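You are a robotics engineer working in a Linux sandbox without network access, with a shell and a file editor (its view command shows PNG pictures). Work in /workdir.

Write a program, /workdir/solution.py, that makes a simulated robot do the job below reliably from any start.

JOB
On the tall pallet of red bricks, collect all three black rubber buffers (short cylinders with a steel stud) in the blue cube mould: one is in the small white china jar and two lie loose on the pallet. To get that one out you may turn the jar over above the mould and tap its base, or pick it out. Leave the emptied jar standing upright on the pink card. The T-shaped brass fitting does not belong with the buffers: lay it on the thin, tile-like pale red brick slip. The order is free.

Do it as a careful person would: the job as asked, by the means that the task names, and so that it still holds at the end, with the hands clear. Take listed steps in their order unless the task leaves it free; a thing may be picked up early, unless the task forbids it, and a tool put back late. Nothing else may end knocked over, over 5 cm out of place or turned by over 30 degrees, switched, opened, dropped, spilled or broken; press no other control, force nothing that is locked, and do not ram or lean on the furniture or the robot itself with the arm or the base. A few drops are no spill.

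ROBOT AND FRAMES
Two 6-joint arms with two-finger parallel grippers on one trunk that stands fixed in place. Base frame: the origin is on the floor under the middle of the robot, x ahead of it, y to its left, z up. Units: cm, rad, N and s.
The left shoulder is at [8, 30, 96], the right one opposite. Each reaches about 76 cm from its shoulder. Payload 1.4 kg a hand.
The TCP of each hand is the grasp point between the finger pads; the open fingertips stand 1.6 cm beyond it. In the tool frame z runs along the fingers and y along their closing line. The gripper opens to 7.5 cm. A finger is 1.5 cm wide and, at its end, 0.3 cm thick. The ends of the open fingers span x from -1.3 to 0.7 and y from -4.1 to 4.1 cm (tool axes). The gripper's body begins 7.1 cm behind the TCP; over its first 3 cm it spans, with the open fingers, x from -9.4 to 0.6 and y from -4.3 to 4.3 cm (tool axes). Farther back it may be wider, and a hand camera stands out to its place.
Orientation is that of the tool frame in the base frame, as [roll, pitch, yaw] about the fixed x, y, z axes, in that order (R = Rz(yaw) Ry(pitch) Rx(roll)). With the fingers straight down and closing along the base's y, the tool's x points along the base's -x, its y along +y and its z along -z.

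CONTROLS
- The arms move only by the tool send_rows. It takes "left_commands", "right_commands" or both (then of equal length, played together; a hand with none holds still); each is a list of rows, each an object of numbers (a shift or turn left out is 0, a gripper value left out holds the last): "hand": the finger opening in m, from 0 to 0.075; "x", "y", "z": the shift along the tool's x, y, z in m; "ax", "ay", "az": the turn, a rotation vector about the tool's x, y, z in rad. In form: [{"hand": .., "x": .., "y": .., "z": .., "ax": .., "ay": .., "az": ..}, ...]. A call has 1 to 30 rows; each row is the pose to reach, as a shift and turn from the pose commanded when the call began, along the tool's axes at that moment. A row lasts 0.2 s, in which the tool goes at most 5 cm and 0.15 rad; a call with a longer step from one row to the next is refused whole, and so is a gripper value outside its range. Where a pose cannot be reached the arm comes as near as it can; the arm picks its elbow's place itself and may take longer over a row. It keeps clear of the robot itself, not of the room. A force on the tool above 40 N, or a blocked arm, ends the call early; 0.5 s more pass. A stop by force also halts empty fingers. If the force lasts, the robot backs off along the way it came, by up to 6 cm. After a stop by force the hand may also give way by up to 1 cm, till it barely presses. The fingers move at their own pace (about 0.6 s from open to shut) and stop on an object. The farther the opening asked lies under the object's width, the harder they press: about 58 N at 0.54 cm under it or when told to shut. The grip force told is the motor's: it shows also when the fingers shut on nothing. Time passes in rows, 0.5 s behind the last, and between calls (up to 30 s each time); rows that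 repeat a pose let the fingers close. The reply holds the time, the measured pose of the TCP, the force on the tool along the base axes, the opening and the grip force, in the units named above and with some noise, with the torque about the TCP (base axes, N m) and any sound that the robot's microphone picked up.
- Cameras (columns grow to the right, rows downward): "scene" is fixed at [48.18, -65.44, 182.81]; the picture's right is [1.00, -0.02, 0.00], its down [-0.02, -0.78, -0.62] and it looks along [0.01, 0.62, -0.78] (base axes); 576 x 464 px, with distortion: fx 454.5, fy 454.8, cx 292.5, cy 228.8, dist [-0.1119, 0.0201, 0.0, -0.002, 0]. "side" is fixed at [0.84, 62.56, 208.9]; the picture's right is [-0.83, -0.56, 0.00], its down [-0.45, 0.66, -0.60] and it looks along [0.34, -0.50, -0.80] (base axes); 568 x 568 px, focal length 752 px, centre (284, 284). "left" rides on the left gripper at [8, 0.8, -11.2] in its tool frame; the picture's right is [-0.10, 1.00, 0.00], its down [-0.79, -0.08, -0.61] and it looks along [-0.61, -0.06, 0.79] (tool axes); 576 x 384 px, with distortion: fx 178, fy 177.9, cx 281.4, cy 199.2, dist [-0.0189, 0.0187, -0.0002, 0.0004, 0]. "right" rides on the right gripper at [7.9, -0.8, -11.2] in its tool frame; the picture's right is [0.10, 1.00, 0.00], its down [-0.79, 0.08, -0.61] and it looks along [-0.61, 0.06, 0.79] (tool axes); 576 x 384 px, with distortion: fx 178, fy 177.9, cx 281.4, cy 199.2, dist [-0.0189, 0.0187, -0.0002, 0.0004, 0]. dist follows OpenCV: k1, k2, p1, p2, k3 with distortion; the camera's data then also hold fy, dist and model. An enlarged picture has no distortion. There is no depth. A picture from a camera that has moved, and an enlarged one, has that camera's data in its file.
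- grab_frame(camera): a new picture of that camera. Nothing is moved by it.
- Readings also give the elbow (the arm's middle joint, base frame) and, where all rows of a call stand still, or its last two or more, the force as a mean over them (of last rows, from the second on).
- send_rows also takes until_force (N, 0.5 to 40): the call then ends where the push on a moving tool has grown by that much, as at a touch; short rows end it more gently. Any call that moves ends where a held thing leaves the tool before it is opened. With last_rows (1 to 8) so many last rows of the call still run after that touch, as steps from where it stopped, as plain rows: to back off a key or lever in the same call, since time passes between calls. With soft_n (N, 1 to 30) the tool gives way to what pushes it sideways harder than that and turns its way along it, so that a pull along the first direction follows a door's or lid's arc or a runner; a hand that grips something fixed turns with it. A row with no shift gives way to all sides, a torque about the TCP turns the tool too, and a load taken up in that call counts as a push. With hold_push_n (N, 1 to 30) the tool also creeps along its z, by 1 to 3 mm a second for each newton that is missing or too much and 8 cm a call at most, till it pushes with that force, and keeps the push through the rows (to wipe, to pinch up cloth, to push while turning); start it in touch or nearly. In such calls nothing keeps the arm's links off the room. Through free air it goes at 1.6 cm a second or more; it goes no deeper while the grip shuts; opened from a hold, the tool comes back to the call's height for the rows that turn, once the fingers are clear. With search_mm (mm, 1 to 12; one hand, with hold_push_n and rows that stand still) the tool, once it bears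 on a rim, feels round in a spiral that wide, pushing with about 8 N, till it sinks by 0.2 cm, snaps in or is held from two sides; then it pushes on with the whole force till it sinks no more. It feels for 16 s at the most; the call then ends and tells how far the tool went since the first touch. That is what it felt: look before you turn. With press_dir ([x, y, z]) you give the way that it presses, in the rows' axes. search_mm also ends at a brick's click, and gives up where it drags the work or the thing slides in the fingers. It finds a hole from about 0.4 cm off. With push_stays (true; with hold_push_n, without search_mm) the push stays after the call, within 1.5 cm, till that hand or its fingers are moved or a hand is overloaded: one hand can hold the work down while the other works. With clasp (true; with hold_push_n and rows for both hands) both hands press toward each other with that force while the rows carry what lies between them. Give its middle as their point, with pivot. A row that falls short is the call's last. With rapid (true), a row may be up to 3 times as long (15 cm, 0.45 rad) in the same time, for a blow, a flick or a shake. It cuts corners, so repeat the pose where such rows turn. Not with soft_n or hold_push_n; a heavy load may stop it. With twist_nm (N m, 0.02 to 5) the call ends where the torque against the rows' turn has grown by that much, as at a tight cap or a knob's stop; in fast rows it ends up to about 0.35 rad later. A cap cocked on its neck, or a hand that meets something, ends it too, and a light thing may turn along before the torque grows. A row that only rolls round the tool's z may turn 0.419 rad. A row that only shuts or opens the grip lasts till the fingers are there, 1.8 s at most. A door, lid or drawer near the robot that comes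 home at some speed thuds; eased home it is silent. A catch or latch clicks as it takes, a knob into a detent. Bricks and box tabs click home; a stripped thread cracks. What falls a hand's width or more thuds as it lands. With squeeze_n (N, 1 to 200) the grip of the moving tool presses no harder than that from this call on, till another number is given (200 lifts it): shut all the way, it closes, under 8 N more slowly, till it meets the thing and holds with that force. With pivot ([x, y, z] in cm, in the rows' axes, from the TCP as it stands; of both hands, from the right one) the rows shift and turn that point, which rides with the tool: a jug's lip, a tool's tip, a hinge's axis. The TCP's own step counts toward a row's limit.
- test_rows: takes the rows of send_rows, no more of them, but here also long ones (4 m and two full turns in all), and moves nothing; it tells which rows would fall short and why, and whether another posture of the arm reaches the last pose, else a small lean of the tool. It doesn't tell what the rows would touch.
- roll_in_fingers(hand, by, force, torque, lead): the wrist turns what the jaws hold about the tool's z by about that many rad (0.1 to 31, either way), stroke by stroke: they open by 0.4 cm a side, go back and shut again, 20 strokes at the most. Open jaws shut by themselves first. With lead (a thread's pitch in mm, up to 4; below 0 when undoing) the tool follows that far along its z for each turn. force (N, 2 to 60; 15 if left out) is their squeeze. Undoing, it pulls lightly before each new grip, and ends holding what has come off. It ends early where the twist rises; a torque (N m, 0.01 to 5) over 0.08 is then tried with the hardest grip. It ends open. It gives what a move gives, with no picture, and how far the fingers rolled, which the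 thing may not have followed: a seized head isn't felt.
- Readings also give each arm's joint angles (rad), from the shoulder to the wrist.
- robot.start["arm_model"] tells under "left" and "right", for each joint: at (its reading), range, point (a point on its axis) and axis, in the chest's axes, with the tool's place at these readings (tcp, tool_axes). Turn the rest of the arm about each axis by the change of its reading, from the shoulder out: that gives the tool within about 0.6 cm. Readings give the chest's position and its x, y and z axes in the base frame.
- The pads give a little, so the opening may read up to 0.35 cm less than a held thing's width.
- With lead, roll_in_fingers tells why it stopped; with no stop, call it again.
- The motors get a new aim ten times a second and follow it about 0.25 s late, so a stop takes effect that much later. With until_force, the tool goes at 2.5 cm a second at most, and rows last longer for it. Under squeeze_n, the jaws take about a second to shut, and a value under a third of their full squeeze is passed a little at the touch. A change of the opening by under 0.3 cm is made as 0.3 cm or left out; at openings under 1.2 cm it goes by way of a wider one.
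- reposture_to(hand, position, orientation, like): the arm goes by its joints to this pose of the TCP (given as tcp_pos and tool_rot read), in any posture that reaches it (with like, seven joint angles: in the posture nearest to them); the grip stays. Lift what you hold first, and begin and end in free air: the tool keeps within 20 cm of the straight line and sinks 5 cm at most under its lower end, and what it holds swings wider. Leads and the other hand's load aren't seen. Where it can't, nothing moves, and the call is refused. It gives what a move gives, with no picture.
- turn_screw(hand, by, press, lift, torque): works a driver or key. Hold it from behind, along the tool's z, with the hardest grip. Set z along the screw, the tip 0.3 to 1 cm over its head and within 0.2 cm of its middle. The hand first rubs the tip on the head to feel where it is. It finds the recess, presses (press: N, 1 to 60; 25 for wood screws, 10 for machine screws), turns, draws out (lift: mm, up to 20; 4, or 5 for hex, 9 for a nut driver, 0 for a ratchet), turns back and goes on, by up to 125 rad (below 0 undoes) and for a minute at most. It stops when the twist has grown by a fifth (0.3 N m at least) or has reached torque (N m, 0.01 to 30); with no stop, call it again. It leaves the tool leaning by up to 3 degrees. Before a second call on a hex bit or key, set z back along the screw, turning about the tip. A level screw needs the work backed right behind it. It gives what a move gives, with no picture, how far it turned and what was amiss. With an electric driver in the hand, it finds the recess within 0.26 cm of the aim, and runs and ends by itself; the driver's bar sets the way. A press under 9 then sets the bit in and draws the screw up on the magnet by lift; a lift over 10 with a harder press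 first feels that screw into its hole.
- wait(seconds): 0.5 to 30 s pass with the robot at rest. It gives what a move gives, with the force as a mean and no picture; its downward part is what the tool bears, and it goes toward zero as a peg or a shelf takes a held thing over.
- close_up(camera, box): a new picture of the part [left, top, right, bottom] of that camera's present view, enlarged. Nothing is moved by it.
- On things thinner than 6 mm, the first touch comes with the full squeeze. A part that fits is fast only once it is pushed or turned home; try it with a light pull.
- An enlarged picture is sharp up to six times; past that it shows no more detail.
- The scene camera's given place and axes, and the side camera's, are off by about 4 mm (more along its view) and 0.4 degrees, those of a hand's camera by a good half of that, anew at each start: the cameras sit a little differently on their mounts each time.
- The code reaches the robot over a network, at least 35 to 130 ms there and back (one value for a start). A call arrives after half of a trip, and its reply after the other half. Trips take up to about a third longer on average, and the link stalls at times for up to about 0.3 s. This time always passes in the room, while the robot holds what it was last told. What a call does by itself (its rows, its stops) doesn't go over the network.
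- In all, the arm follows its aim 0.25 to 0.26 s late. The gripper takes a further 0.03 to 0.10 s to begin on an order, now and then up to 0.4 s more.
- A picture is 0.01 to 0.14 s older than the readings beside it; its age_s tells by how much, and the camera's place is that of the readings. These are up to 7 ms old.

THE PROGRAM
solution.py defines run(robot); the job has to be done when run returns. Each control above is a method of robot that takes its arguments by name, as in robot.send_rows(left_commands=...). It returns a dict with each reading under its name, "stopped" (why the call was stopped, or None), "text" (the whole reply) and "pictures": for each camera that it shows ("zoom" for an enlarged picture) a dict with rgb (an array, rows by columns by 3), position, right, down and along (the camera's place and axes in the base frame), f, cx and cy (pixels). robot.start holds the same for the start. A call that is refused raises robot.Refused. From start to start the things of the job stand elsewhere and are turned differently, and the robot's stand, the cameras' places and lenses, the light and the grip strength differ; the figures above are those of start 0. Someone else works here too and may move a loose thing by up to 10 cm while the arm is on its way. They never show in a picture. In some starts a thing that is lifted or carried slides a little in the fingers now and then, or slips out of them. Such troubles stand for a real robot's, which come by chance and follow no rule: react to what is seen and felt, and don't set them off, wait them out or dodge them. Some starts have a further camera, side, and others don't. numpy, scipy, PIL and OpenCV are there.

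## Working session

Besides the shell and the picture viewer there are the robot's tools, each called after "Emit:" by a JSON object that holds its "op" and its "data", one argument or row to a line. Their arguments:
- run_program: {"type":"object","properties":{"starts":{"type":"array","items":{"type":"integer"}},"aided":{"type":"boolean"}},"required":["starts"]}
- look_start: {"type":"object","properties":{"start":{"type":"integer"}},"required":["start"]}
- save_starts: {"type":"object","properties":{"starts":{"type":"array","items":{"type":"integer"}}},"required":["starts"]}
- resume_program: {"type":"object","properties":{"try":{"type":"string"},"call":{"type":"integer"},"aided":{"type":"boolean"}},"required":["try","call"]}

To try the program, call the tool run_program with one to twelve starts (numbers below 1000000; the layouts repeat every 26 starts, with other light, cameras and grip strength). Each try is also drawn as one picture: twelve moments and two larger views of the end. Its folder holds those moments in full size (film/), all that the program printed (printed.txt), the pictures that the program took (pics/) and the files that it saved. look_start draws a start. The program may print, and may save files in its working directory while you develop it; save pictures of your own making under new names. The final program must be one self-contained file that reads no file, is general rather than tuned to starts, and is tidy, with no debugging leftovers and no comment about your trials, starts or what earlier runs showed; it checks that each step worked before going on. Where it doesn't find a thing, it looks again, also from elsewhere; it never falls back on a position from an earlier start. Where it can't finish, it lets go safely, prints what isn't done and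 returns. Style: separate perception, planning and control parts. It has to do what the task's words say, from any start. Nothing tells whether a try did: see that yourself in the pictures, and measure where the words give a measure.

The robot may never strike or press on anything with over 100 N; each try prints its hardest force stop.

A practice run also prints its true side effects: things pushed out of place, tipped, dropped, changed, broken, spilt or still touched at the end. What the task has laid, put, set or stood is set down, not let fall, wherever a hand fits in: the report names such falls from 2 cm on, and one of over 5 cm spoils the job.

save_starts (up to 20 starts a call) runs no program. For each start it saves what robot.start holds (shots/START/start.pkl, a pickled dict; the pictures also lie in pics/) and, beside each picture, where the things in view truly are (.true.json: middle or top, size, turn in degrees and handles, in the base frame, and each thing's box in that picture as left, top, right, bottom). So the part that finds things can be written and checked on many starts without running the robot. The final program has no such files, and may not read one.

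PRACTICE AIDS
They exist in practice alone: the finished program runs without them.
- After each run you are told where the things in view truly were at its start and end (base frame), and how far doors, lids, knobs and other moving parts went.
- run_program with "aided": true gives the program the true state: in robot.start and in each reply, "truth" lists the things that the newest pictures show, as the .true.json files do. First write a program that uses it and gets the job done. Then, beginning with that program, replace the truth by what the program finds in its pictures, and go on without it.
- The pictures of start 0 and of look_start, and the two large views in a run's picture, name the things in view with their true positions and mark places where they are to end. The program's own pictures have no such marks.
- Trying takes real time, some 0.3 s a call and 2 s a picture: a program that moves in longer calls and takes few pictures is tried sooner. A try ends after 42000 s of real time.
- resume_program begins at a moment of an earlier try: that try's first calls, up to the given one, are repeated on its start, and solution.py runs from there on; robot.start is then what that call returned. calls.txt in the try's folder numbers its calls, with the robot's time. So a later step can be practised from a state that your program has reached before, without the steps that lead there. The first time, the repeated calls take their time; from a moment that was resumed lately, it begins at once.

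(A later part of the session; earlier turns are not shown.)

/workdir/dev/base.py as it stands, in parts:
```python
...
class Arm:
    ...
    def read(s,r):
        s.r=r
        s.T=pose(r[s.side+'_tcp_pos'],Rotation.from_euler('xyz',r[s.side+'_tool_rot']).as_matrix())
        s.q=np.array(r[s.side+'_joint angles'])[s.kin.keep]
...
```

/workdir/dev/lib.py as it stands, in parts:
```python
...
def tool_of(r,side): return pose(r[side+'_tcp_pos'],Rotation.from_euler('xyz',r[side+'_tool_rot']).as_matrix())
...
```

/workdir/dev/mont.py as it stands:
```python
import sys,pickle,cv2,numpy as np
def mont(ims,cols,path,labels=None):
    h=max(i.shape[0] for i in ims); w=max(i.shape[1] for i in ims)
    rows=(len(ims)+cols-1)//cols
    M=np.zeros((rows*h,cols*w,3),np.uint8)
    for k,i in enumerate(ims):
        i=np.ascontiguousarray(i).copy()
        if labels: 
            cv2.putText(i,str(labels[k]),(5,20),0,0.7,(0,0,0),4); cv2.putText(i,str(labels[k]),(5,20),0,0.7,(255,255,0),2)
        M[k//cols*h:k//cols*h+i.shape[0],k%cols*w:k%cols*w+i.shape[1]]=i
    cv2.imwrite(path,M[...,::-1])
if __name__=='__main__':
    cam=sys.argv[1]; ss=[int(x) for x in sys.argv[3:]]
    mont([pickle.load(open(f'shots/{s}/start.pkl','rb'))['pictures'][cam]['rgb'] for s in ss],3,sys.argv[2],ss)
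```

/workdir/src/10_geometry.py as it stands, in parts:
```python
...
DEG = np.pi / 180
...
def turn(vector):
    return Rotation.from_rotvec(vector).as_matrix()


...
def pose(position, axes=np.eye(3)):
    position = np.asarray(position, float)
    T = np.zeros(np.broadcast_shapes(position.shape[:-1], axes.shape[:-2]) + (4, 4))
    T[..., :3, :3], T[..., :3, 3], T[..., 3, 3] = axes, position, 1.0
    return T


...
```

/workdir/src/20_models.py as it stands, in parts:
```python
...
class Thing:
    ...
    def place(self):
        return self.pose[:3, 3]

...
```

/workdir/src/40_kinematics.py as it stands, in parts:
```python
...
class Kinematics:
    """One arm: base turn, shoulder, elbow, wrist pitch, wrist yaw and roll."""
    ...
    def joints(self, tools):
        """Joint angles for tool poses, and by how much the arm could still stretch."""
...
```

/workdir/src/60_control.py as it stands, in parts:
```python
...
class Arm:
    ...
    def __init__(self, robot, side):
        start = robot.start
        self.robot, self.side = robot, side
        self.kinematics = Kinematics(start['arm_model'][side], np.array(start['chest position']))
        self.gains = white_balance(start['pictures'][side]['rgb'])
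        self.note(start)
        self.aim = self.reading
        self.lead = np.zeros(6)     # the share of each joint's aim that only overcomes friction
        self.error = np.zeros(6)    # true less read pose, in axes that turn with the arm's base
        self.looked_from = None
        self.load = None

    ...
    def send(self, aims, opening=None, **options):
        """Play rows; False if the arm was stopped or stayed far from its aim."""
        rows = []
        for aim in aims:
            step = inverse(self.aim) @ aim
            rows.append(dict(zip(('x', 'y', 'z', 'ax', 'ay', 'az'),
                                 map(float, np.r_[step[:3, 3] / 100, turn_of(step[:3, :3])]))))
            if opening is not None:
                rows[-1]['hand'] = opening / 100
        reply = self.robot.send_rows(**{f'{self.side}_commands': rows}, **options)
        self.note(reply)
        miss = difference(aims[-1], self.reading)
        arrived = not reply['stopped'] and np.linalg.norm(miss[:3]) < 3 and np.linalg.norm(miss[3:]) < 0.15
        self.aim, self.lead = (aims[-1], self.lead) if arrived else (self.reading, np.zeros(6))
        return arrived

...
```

```bash
cd /workdir && cut -c1-230 runs/008_start24/trace.txt | sed -n '20,200p'
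```

```text
#6 look r tcp [ 66.4  -9.3 109.7] err [ 0.9  0.7  0.8 -1.1 -2.  -1.5] jar:0.6/0.96 car:0.2/1.00 *buf:0.1/0.60 [67.07 -9.51 95.3 ]
refined 8.9 [ 0.03 52.59  1.1 ]
   send 12 t=32.6 rows 11 r aim-read [ 0.08 -0.03 -0.91 -0.55  0.72 -0.07] F [-0.1, 0.4, 2.3] w 1.66 0.2   
      miss [-0.15  0.04 -0.24 -0.24  0.62  0.45]
#7 look r tcp [ 66.3  -9.9 102.6] err [ 0.9  0.4  0.5 -0.9 -2.2 -0.2] mou:0.1/0.86 jar:0.8/0.97 car:1.0/0.98 [67.07 -9.51 95.3 ]
   send 15 t=34.8 rows 6 r aim-read [ 0.    0.06 -0.81 -0.25  0.99 -0.02] F [-7.7, -3.1, -3.0] w 1.66 0.0   
      miss [ 0.07  0.1   0.18 -0.06 -0.59 -0.19]
#8 look r tcp [ 66.8  -9.7 100.2] err [ 1.   0.2  0.4 -1.  -1.7 -0.1] mou:0.1/1.00 jar:0.9/0.78 car:1.0/0.98 [67.07 -9.51 95.3 ]
at grip, off [ 0.25 -0.06  0.1 ]
   send 18 t=36.3 rows 2 r aim-read [ 0.   -0.03 -0.79 -0.53  0.78 -0.18] F [-8.5, -2.8, 0.5] w 0.61 53.8   
gripped 0.61
   send 19 t=39.2 rows 12 r aim-read [ 0.    0.08  1.88  0.72 -2.44 -0.13] F [3.8, 1.7, -0.1] w 0.61 54.0   
      miss [ 0.07 -0.08 -1.41 -0.48  1.76 -0.27]
release cost 4.4 [ 2.59 -1.73 -0.17 -1.38 -0.15  1.9   0.25  1.24]
   send 20 t=45.7 rows 7 r aim-read [-0.14  0.13  1.42  0.9  -1.97  0.21] F [-6.6, -4.1, -6.8] w 0.61 53.6   
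      miss [-0.06 -0.21 -0.3  -0.34  0.31 -0.22]
held [ 0.04  0.08  0.02 -0.31  1.59  1.31] 0.61
#9 look r tcp [ 56.1  -0.3 114.1] err [ 0.7  0.5  0.9 -0.8 -2.3 -0.4] *mou:0.3/0.72 jar:0.3/0.82 sli:0.4/0.71 buf:0.2/0.12 [56.85  1.43 94.5 ]
release cost 4.6 [ 2.6  -1.73  1.39 -1.91  1.26  1.88  0.26  1.18]
   send 22 t=51.8 rows 15 r aim-read [ 0.29  0.13  0.19  0.12 -0.7  -0.1 ] F [-13.0, -7.1, -6.8] w 0.61 53.8   
      miss [-0.11  0.18  0.64  0.17 -0.7   0.55]
held None 0.61
#10 look r tcp [ 58.9   1.4 104.6] err [ 0.6  0.5  0.6 -0.9 -2.   0.2] *mou:0.6/1.00 jar:0.6/0.83 tee:0.3/0.93 buf:0.7/0.64 [56.77  1.53 94.5 ]
   send 25 t=53.7 rows 4 r aim-read [ 0.31  0.15 -0.09  0.16 -0.24 -0.22] F [-3.4, -2.7, -1.7] w 0.61 53.8   
      miss [-0.04 -0.    0.26  0.24 -0.27 -0.2 ]
at release, off [0.   0.02 0.11] 0.61
   send 26 t=55.3 rows 2 r aim-read [ 0.42  0.27 -0.21  0.36 -0.59 -0.22] F [-5.5, -2.4, -3.1] w 1.73 0.0   
   send 27 t=59.1 rows 16 r aim-read [-0.16 -0.12  1.03  0.65 -1.06 -0.21] F [-4.2, -1.8, -4.6] w 1.73 0.1   
      miss [ 0.41  0.04 -0.73  0.14  0.38  0.04]
#11 look r tcp [ 56.7  -0.1 113.7] err [ 0.5  0.7  0.9 -1.  -2.2  0.5] mou:0.3/0.79 jar:0.3/0.87 sli:0.6/1.00 buf:0.4/0.81 [59.88  1.9  95.3 ]
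choose jar [67.17 -9.56 94.5 ] right 0 cost 2.5 [ 3.83 65.78  0.16]
   send 29 t=70.1 rows 7 r aim-read [ 0.24 -0.18 -0.21  0.06  0.04 -0.53] F [-13.4, -4.1, -7.6] w 3.01 0.1   
      miss [-0.16 -0.04  0.69 -0.12 -0.51 -0.15]
#12 look r tcp [ 67.4 -13.4 110.3] err [ 0.7  0.5  0.7 -0.8 -1.9 -0.8] *jar:0.6/0.87 car:0.4/1.00 [67.04 -9.6  94.5 ]
refined 2.1 [-3.04 54.12  1.05]
   send 32 t=73.7 rows 10 r aim-read [ 0.03  0.01 -0.64 -0.59  0.52  0.09] F [-10.8, -3.3, -4.6] w 3.01 0.0   
      miss [-0.07  0.14 -0.24 -0.11  0.24  0.11]
#13 look r tcp [ 67.4 -13.3 103.3] err [ 0.8  0.4  0.6 -0.9 -2.2 -0.3] *jar:1.0/0.99 car:1.0/0.98 [67.04 -9.55 94.5 ]
   send 35 t=75.5 rows 5 r aim-read [ 0.01  0.05 -0.77 -0.49  0.72  0.09] F [-7.0, -0.8, -2.2] w 3.01 0.1   
      miss [ 0.2   0.    0.77  0.1  -1.06  0.02]
#14 look r tcp [ 67.7 -13.2 101.5] err [ 0.8  0.4  0.6 -1.1 -1.7 -0.3] *jar:0.9/0.99 car:1.0/1.00 [67.04 -9.54 94.5 ]
at grip, off [ 0.2  -0.04  0.77]
   send 38 t=76.8 rows 2 r aim-read [-0.17  0.19 -0.21  0.51  0.35  0.18] F [4.0, 0.8, 1.3] w 3.01 0.0   
      miss [ 0.05  0.05  0.07 -0.   -0.17  0.02]
corrected, off [0.05 0.05 0.07]
   send 39 t=78.8 rows 2 r aim-read [-0.17  0.03 -0.04  0.04  0.23  0.18] F [-2.3, -0.9, -0.6] w 0.7 42.2   
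gripped 0.7
   send 40 t=80.2 rows 4 r aim-read [ 0.28  0.04  3.01  1.2  -3.81 -0.25] F [-6.2, -1.9, -4.2] w 0.7 42.4 NOT ARRIVED  
      miss [-0.31 -0.23 -2.82 -1.47  3.63  0.08]
SETBACK jar the arm was stopped on its way
   send 42 t=85.2 rows 14 r aim-read [ 0.7   0.31  0.87  0.83 -1.9   0.13] F [-6.5, -2.4, -8.0] w 0.7 41.7   
      miss [-0.68 -0.34  0.09 -0.41  0.79 -0.43]
   send 43 t=87.6 rows 5 r aim-read [ 0.77  0.27 -1.29  0.65  0.08  0.1 ] F [4.5, 1.0, 1.5] w 0.7 42.4   
      miss [-0.14 -0.05  1.03  0.15 -0.63  0.28]
   send 44 t=89.4 rows 6 r aim-read [ 0.32  0.34 -1.7  -0.21  1.07  0.46] F [-11.1, -2.3, -5.1] w 0.7 42.4   
      miss [-0.07  0.03  0.6  -0.03 -0.6  -0.16]
   send 45 t=90.9 rows 2 r aim-read [ 0.47  0.46 -1.26  0.03  0.31  0.56] F [-5.2, -1.1, -2.0] w 3.01 0.0   right hand out of reach, approached as far as the arm can: row 1 (row 1: the arm can't take that pose from this posture; s
   send 46 t=93.9 rows 12 r aim-read [-0.25  0.17 -2.91 -0.09  0.99  0.57] F [-1.7, -1.0, -0.5] w 3.01 0.1   
      miss [ 0.53  0.    3.2   1.02 -1.62 -0.05]
#15 look r tcp [ 67.8 -13.5 113.3] err [ 1.   0.2  1.  -0.6 -4.5 -0.3] *jar:0.2/0.95 [66.17 -9.29 94.5 ]
choose jar [66.17 -9.29 94.5 ] right 0 cost 2.6 [-0.65 66.71  0.  ]
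   send 48 t=103.3 rows 2 r aim-read [-1.59  0.96 -2.48 -2.5   1.43  0.95] F [-2.3, -1.5, -1.8] w 3.01 0.1 NOT ARRIVED  right hand out of reach, approached as far as the arm can: row 1 (row 1: the arm is stretched; short by 2.0 cm
      miss [ 1.35 -0.6   3.35  2.13 -2.9  -0.11]
SETBACK jar the arm was stopped on its way
   send 49 t=105.1 rows 6 r aim-read [ 0.08 -0.22  0.48  0.43 -0.56 -0.24] F [8.8, 2.7, 5.2] w 3.01 0.0   
      miss [-0.18  0.14 -0.17 -0.08  0.25  0.03]
choose buffer [41.97 18.35 94.5 ] left 0 cost 7.8 [-22.97  51.4    0.88]
   send 50 t=125.1 rows 17 r aim-read [-0.02 -0.26 -0.45 -0.02  1.08  0.03] F [1.7, 0.5, 2.4] w 3.01 0.1   
      miss [-0.2   0.05  0.6  -0.27 -0.95 -0.25]
   send 51 t=127.5 rows 8 l aim-read [ 0.06 -0.18 -0.27  0.3  -0.03 -0.51] F [2.8, -1.3, 3.4] w 2.46 0.1   
      miss [-0.13 -0.12 -0.43 -0.1   0.79 -0.12]
#16 look l tcp [ 41.4  18.4 107.4] err [-0.   0.7 -0.1  0.5 -1.2 -2.2] mou:0.9/0.96 tee:1.0/0.88 buf:1.0/0.93 *buf:1.0/0.96 [42.06 18.4  94.5 ]
refined 0.3 [-0.1  49.02  0.  ]
   send 54 t=131.2 rows 11 l aim-read [-0.01 -0.03  0.07  0.03 -0.74  0.31] F [0.6, -0.6, 1.9] w 2.46 0.0   
      miss [-0.03  0.02  0.27 -0.15 -0.2   0.02]
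#17 look l tcp [ 41.5  18.5 102.4] err [ 0.   0.7 -0.2  0.6 -1.3 -2.5] mou:0.6/0.89 tee:0.9/0.88 buf:1.0/0.86 *buf:1.0/0.95 [42.06 18.43 94.5 ]
   send 57 t=133.2 rows 5 l aim-read [ 0.12  0.12 -0.36  0.33  0.14  0.23] F [0.9, -0.6, 3.1] w 2.46 0.0   
      miss [ 0.    0.06 -0.18  0.01  0.04  0.45]
#18 look l tcp [41.6 18.5 99. ] err [ 0.1  0.5 -0.1  0.6 -1.  -2.6] mou:0.5/0.88 tee:0.7/0.86 buf:1.0/0.86 *buf:0.9/0.89 [42.09 18.41 94.5 ]
at grip, off [-0.   -0.06 -0.11]
   send 60 t=134.8 rows 2 l aim-read [ 0.08  0.07 -0.14  0.22 -0.13  0.18] F [-1.8, 0.1, 0.2] w 0.61 54.1   
gripped 0.61
   send 61 t=137.8 rows 12 l aim-read [ 0.26 -0.02  0.42 -0.1  -0.7  -0.15] F [-2.6, 0.0, -3.6] w 0.61 53.6   
      miss [-0.16 -0.04 -0.13  0.3   0.38 -0.48]
release cost 6.9 [ -1.63  -2.47 -25.96   2.88  -2.33   2.46   0.07   1.75]
   send 62 t=144.0 rows 10 l aim-read [ 0.18 -0.45  0.63 -0.71 -1.61 -0.66] F [-10.0, 5.8, -7.7] w 0.61 53.9   
      miss [-0.07  0.06  0.06  0.21  0.15  0.19]
held [-0.09  0.2  -0.06 -0.27  1.58  0.92] 0.61
#19 look l tcp [ 55.4   0.2 114. ] err [-0.1  0.9 -0.   1.5 -1.8 -0.2] *mou:0.2/0.47 sli:0.4/0.92 [56.69  1.38 94.5 ]
release cost 7.7 [ -1.55  -2.61 -25.64   2.79  -1.71   2.69   0.1    1.93]
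   send 64 t=150.0 rows 16 l aim-read [-0.38  0.36 -4.48  3.81  5.8   0.62] F [-6.8, 3.7, 1.3] w 0.61 54.1 NOT ARRIVED  
      miss [ 0.56 -0.64  4.68 -3.91 -6.69 -0.99]
SETBACK buffer the arm was stopped on its way
   send 66 t=153.0 rows 4 l aim-read [-0.03 -0.05  3.37 -2.84 -4.33  0.03] F [-8.3, 4.1, -4.4] w 0.61 54.3 NOT ARRIVED  
      miss [-0.06  0.2  -2.83  2.41  4.26  0.17]
```

```bash
cd /workdir && python - <<'E'
exec(open('/workdir/dev/lib.py').read())
L=pickle.load(open('runs/008_start24/log.pkl','rb'))
for i in (40,45,48,64):
    r=L[i][2]; print(i,L[i][0],[k for k in r if not k.startswith(('left','right'))]); print('   ',' | '.join(l for l in r['text'].split('\n') if not l.startswith(('left_','truth','chest','right_t','right_g','right_f','left joints','right joints')))[:900])
ims=[cv2.imread(f'runs/008_start24/{f}')[...,::-1] for f in ('t009_look.jpg','t019_look.jpg')]
mont(ims,1,'v/a.png')
E
```

```text
40 send_rows ['stopped', 'text', 'clock', 'chest position', 'chest axes', 'truth', 'pictures']
    clock: 80.2 | right_joint angles: [0.255, 0.84, 0.0, 0.773, 0.627, 1.546, -0.002] | right_elbow: [27.02, -24.51, 113.59]
45 send_rows ['stopped', 'text', 'clock', 'chest position', 'chest axes', 'truth', 'pictures']
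    clock: 90.9 | right_mean force: [-0.86, -0.33, -0.67] | right_joint angles: [0.255, 0.841, 0.0, 0.771, 0.618, 1.548, 0.002] | right_elbow: [27.0, -24.5, 113.6] | right hand out of reach, approached as far as the arm can: row 1 (row 1: the arm can't take that pose from this posture; short by 0.0 cm and 0.052 rad)
48 send_rows ['stopped', 'text', 'clock', 'chest position', 'chest axes', 'truth', 'pictures']
    clock: 103.3 | right_joint angles: [0.244, 0.913, 0.0, 0.278, 0.841, 1.525, 0.021] | right_elbow: [28.2, -24.49, 112.1] | right hand out of reach, approached as far as the arm can: row 1 (row 1: the arm is stretched; short by 2.0 cm and 0.017 rad)
64 send_rows ['stopped', 'text', 'clock', 'chest position', 'chest axes', 'truth', 'pictures']
    clock: 150.0 | right_joint angles: [-0.19, -0.316, 0.0, 1.44, 1.346, 1.555, -0.005] | right_elbow: [-0.1, -28.8, 121.1]
```

View /workdir/v/a.png

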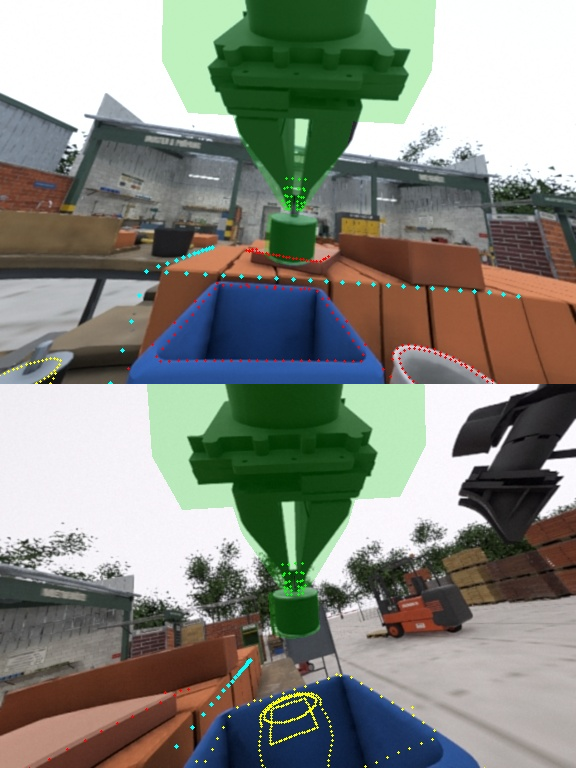

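```bash
cd /workdir && cat > dev/f2.py <<'E'
exec(open('/workdir/dev/lib.py').read())
D=[]
for ri,d in enumerate(sys.argv[1:]):
    L=pickle.load(open(d+'/log.pkl','rb')); st=L[0][2]
    for side in ('left','right'):
        K=Kinematics(st['arm_model'][side],np.array(st['chest position'])); aim=tool_of(st,side); lastq=K.joints(aim)[0]
        for i,(n,k,r) in enumerate(L):
            if n!='send_rows' or side+'_commands' not in k: continue
            if d.endswith('008_start24') and i>40 and side=='right' or d.endswith('008_start24') and i>63: break
            A=[aim@pose([w['x']*100,w['y']*100,w['z']*100],turn([w['ax'],w['ay'],w['az']])) for w in k[side+'_commands']]
            Q=K.joints(np.array([aim]+A))[0]; aim=A[-1]; T=tool_of(r,side); q=K.joints(T)[0]
            if r['stopped'] or 'out of reach' in r['text']: aim=T; continue
            dq=Q[-1]-Q[max(0,len(Q)-5)]; ch=K.place(q)[1]; rad=lambda p:np.linalg.norm((p-K.base)[:2]); hand=(ch[3]+T[:3,3])/2
            D.append(np.r_[(Q[-1]-q)/DEG,dq/DEG,(q-lastq)/DEG,0,rad(hand)-2,rad(hand)-rad(ch[1]),rad(hand)-rad(ch[2]),ri*2+(side=='left')]); lastq=q
D=np.array(D); im=np.full((700,1500,3),255,np.uint8)
for c,j in enumerate((1,2,3)):
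    x=D[:,18+j]; ox=500*c+30; sc=440/(x.max()-x.min()); cv2.line(im,(ox,350),(ox+440,350),(0,0,0))
    for g in (-2,-1,1,2): cv2.line(im,(ox,350-g*120),(ox+440,350-g*120),(220,220,220))
    cv2.putText(im,'j%d lever %.0f..%.0f'%(j,x.min(),x.max()),(ox,20),0,.6,(0,0,0),1)
    for r in D:
        if abs(r[6+j])>.8 and r[12+j]*np.sign(r[6+j])>.3 or abs(r[6+j])>2: cv2.circle(im,(int(ox+(r[18+j]-x.min())*sc),int(350-np.clip(r[j]*120,-340,340))),3,(0,0,255) if r[6+j]>0 else (255,0,0),-1)
cv2.imwrite('v/a.png',im)
E
python dev/f2.py runs/008_start*
```

```text
(no output)
```

View /workdir/v/a.png

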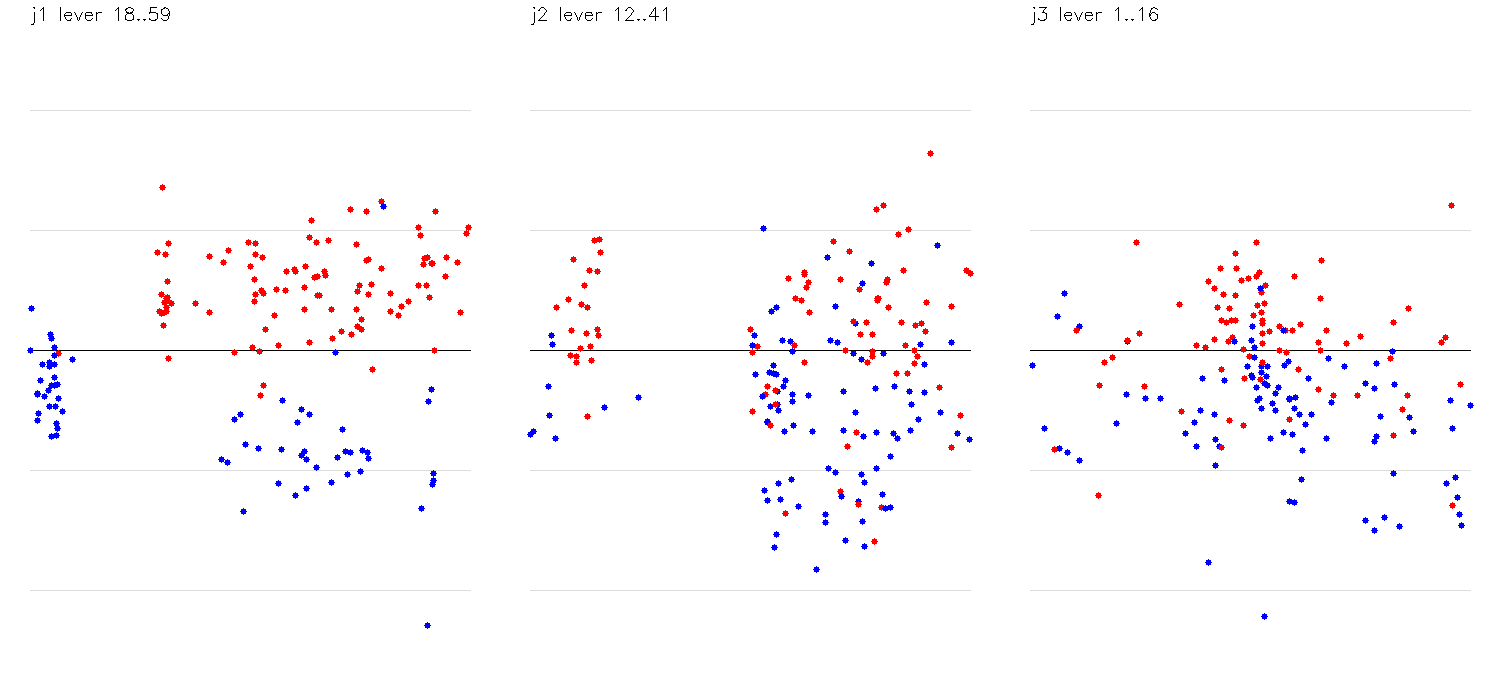

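```bash
cd /workdir && for s in 0 16; do awk '/choose jar/{f=1} f{print} /SETBACK/{if(f) exit}' runs/008_start$s/trace.txt | sed -n '/gripped/,$p' | cut -c1-190 | head -24; done; grep -hE 'at grip|at release|corrected' runs/008_start{0,3,16}/trace.txt | awk '{printf "%s; ", $0}'; echo; grep -B8 -A3 'not where it was' runs/008_start3/trace.txt | grep -v send | cut -c1-200;  grep -E 'choose tee|SETBACK tee' runs/008_start3/trace.txt
```

```text
gripped 0.67
   send 41 t=89.3 rows 4 r aim-read [ 0.62  0.13  0.85  0.9  -1.72 -0.3 ] F [-5.7, -1.9, -5.4] w 0.67 46.2   
      miss [-0.46 -0.22 -0.75 -0.3   1.89  0.02]
release cost 0.0 [ 0.    0.   -0.04  0.    0.    0.    0.    0.  ]
   send 42 t=95.0 rows 7 r aim-read [ 1.   -0.04  1.3   0.25 -3.29  0.29] F [-6.5, 0.9, -5.5] w 0.67 46.6   
      miss [-0.13 -0.19 -0.25 -0.46  0.76 -0.14]
held [ 0.08  0.91  0.38 -3.56  6.01  4.4 ] 0.67
#15 look r tcp [ 50.9 -32.9 103.3] err [ 0.2  0.6  0.1  0.3  0.6 -1.5] mou:0.2/0.67 *car:0.8/1.00 [ 51.73 -29.31  94.5 ]
release cost 0.0 [ 0.    0.   -0.04  0.    0.    0.    0.    0.  ]
   send 45 t=99.0 rows 7 r aim-read [ 0.61  0.08  1.53 -0.14 -3.57  0.04] F [4.4, -0.4, 0.6] w 0.67 46.4   
      miss [-0.24  0.08 -0.07  0.02  0.74  0.31]
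held [-0.16 -0.39 -0.68 -2.06 -6.48 -0.78] 0.67
#16 look r tcp [ 50.  -33.3 103.2] err [ 0.2  0.4  0.1  0.7  0.6 -1.6] mou:0.2/0.67 *car:0.8/1.00 [ 51.74 -29.29  94.5 ]
   send 48 t=101.1 rows 6 r aim-read [ 0.65  0.02  0.8   0.24 -2.24 -0.31] F [3.4, -1.5, 1.8] w 0.67 45.7   
      miss [-0.25  0.14  0.15  0.15 -0.01 -0.14]
at release, off [-0.25  0.14 -0.  ] 0.67
   send 49 t=102.3 rows 2 r aim-read [ 0.22 -0.07  0.59  0.14 -1.15 -0.05] F [1.9, -0.6, 0.6] w 2.98 0.0   
   send 50 t=104.7 rows 9 r aim-read [ 0.09 -0.08 -0.12  0.26  0.54  0.02] F [-8.0, -0.9, -6.9] w 2.98 0.0   
      miss [ 0.11 -0.18  0.67 -0.02 -1.31  0.35]
#17 look r tcp [ 51.5 -32.7 108.5] err [ 0.3  0.7  0.2  0.6  0.7 -1.3] mou:0.2/0.66 sli:0.5/0.19 car:0.7/0.92 *jar:1.0/0.93 [ 51.51 -29.13  94.7 ]
SETBACK jar it does not lie where it should
gripped 0.68
   send 42 t=85.3 rows 4 r aim-read [ 0.19 -0.12  1.19 -0.75 -2.05  0.13] F [2.5, -0.5, -4.0] w 0.68 42.8   
      miss [-0.23  0.11 -0.29  0.06  0.88  0.07]
release cost 0.4 [-0.16  0.2  35.02  0.    0.    0.    0.    1.05]
   send 43 t=92.0 rows 11 r aim-read [ 0.31 -0.38  0.2  -0.66 -0.98 -0.02] F [-5.2, 2.6, -4.7] w 0.68 42.7   
      miss [-0.09 -0.01 -0.06 -0.04  0.36  0.24]
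held [ 0.63 -0.96 -0.61  7.46  0.69  0.96] 0.68
#15 look r tcp [ 40.9 -47.6 103. ] err [-0.7  1.  -0.6  1.4  1.4  2.1] mou:0.4/0.93 *car:0.7/1.00 [ 42.36 -51.69  94.5 ]
release cost 0.8 [-0.22  0.3  13.    0.    0.    0.    0.    1.52]
   send 46 t=96.8 rows 8 r aim-read [ 0.24 -0.31  0.02 -0.29 -0.73 -0.45] F [-8.5, 5.5, -7.3] w 0.68 42.1   
      miss [ 0.18 -0.09  0.38 -0.38 -0.67 -0.16]
held [ 0.07 -0.01  0.22  0.18  0.36 -0.54] 0.68
#16 look r tcp [ 43.4 -48.3 103.9] err [-0.6  0.9 -0.4  1.4  1.8  2.2] sli:0.4/1.00 *car:0.7/1.00 [ 42.34 -51.65  94.5 ]
release cost 0.4 [-0.1   0.29 12.84  0.    0.    0.    0.    1.41]
   send 49 t=99.9 rows 3 r aim-read [ 0.26 -0.25  0.11 -0.32 -0.86 -0.26] F [-3.8, 2.5, -3.1] w 0.66 42.0   
      miss [-0.08  0.03 -0.3   0.22  0.47 -0.14]
held [-0.08  0.03 -0.2   0.04 -0.32  0.81] 0.66
#17 look r tcp [ 43.2 -47.9 102.3] err [-0.5  0.9 -0.5  1.2  2.   2.2] *car:0.7/1.00 [ 42.32 -51.66  94.5 ]
   send 52 t=101.5 rows 3 r aim-read [ 0.16 -0.21 -0.17 -0.04 -0.34 -0.08] F [1.6, -0.3, 2.6] w 0.66 42.5   
      miss [ 0.09 -0.11  0.27 -0.39 -0.6   0.31]
at release, off [ 0.1  -0.11  0.12] 0.66
   send 53 t=102.7 rows 2 r aim-read [ 0.18 -0.19 -0.16 -0.19 -0.41 -0.  ] F [-2.8, 2.8, -2.1] w 2.96 0.1   
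   send 54 t=105.1 rows 9 r aim-read [-0.05  0.16  0.72 -0.7  -0.84  0.09] F [-0.7, 0.1, -1.5] w 2.96 0.1   
      miss [ 0.07 -0.1   0.21 -0.43 -0.41 -0.12]
at grip, off [-0.04  0.02  0.09]; at release, off [-0.04 -0.13 -0.41] 0.58; at grip, off [-0.06 -0.01  0.07]; at release, off [-0.25  0.14 -0.  ] 0.67; at grip, off [-0.01 -0.1   0.01]; at release, off [-0.05 -0.07 -0.3 ] 0.61; at grip, off [-0.04 -0.17  0.24]; at release, off [-0.1   0.06 -0.15] 0.61; at grip, off [0.24 0.11 0.25]; corrected, off [0.12 0.06 0.04]; at release, off [0.01 0.04 0.43] 3.3; corrected, off [ 0.14 -0.06  0.46]; at grip, off [ 0.01 -0.02  0.14]; at release, off [ 0.18  0.04 -0.11] 0.61; at grip, off [-0.01 -0.18  0.16]; at release, off [-0.02 -0.18 -0.06] 0.67; at grip, off [ 0.04 -0.2   0.12]; at release, off [ 0.01  0.04 -0.36] 0.58; at grip, off [-0.07  0.06  0.08]; at release, off [-0.03 -0.1  -0.14] 0.61; at grip, off [ 0.04  0.24 -0.05]; at release, off [0.22 0.06 0.23] 3.3; at grip, off [-0.14  0.08 -0.12]; at release, off [0.14 0.1  0.07] 0.62; at grip, off [ 0.02 -0.08  0.04]; at release, off [ 0.1  -0.11  0.12] 0.66; at grip, off [-0.03 -0.02 -0.12]; at release, off [ 0.06 -0.08  0.01] 0.61; at grip, off [ 0.08 -0.13  0.41]; corrected, off [ 0.37  0.02 -0.03]; at release, off [ 0.02  0.02 -0.13] 0.62; at grip, off [ 0.06 -0.07  0.99]; corrected, off [ 0.12  0.03 -0.17]; at release, off [ 0.12  0.04 -0.28] 4.62; 
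choose buffer [59.24 17.18 94.5 ] left 0 cost 6.6 [ 9.4  42.65  0.25]
      miss [ 0.08  0.49  0.21  0.   -0.09 -0.29]
#24 look l tcp [ 58.4  18.1 108.3] err [ 0.4 -0.8  0.3  0.  -1.6 -1.3] mou:0.3/0.92 tee:0.2/0.96 *buf:1.0/0.96 [59.2  17.32 94.5 ]
refined 0.2 [ 0.66 45.49  0.  ]
      miss [-0.42 -0.38 -0.65  0.04  0.89  0.18]
#25 look l tcp [ 58.1  17.3 101.5] err [ 0.2 -0.6  0.3  0.  -0.8 -0.8] mou:0.3/1.00 tee:1.0/0.99 *buf:1.0/0.21 [59.2  17.32 94.5 ]
SETBACK buffer it is not where it was
      miss [ 0.    0.1   0.53  0.04 -0.55  0.1 ]
choose tee [51.87 11.09 94.5 ] left 3 cost 3.6 [-14.18  49.07   2.07]
choose tee [ 67.99  -7.54 107.5 ] right 2 cost 1.7 [-11.49  68.33   1.76]
SETBACK tee it has been moved
choose tee [ 67.44  -7.52 107.5 ] right 3 cost 2088.4 [-0.15 72.    1.48]
SETBACK tee no hand gets at it
choose tee [ 67.44  -7.52 107.5 ] right 3 cost 2088.4 [-0.15 72.    1.48]
SETBACK tee no hand gets at it
choose tee [ 67.44  -7.52 107.5 ] right 3 cost 2088.4 [-0.15 72.    1.48]
SETBACK tee no hand gets at it
```

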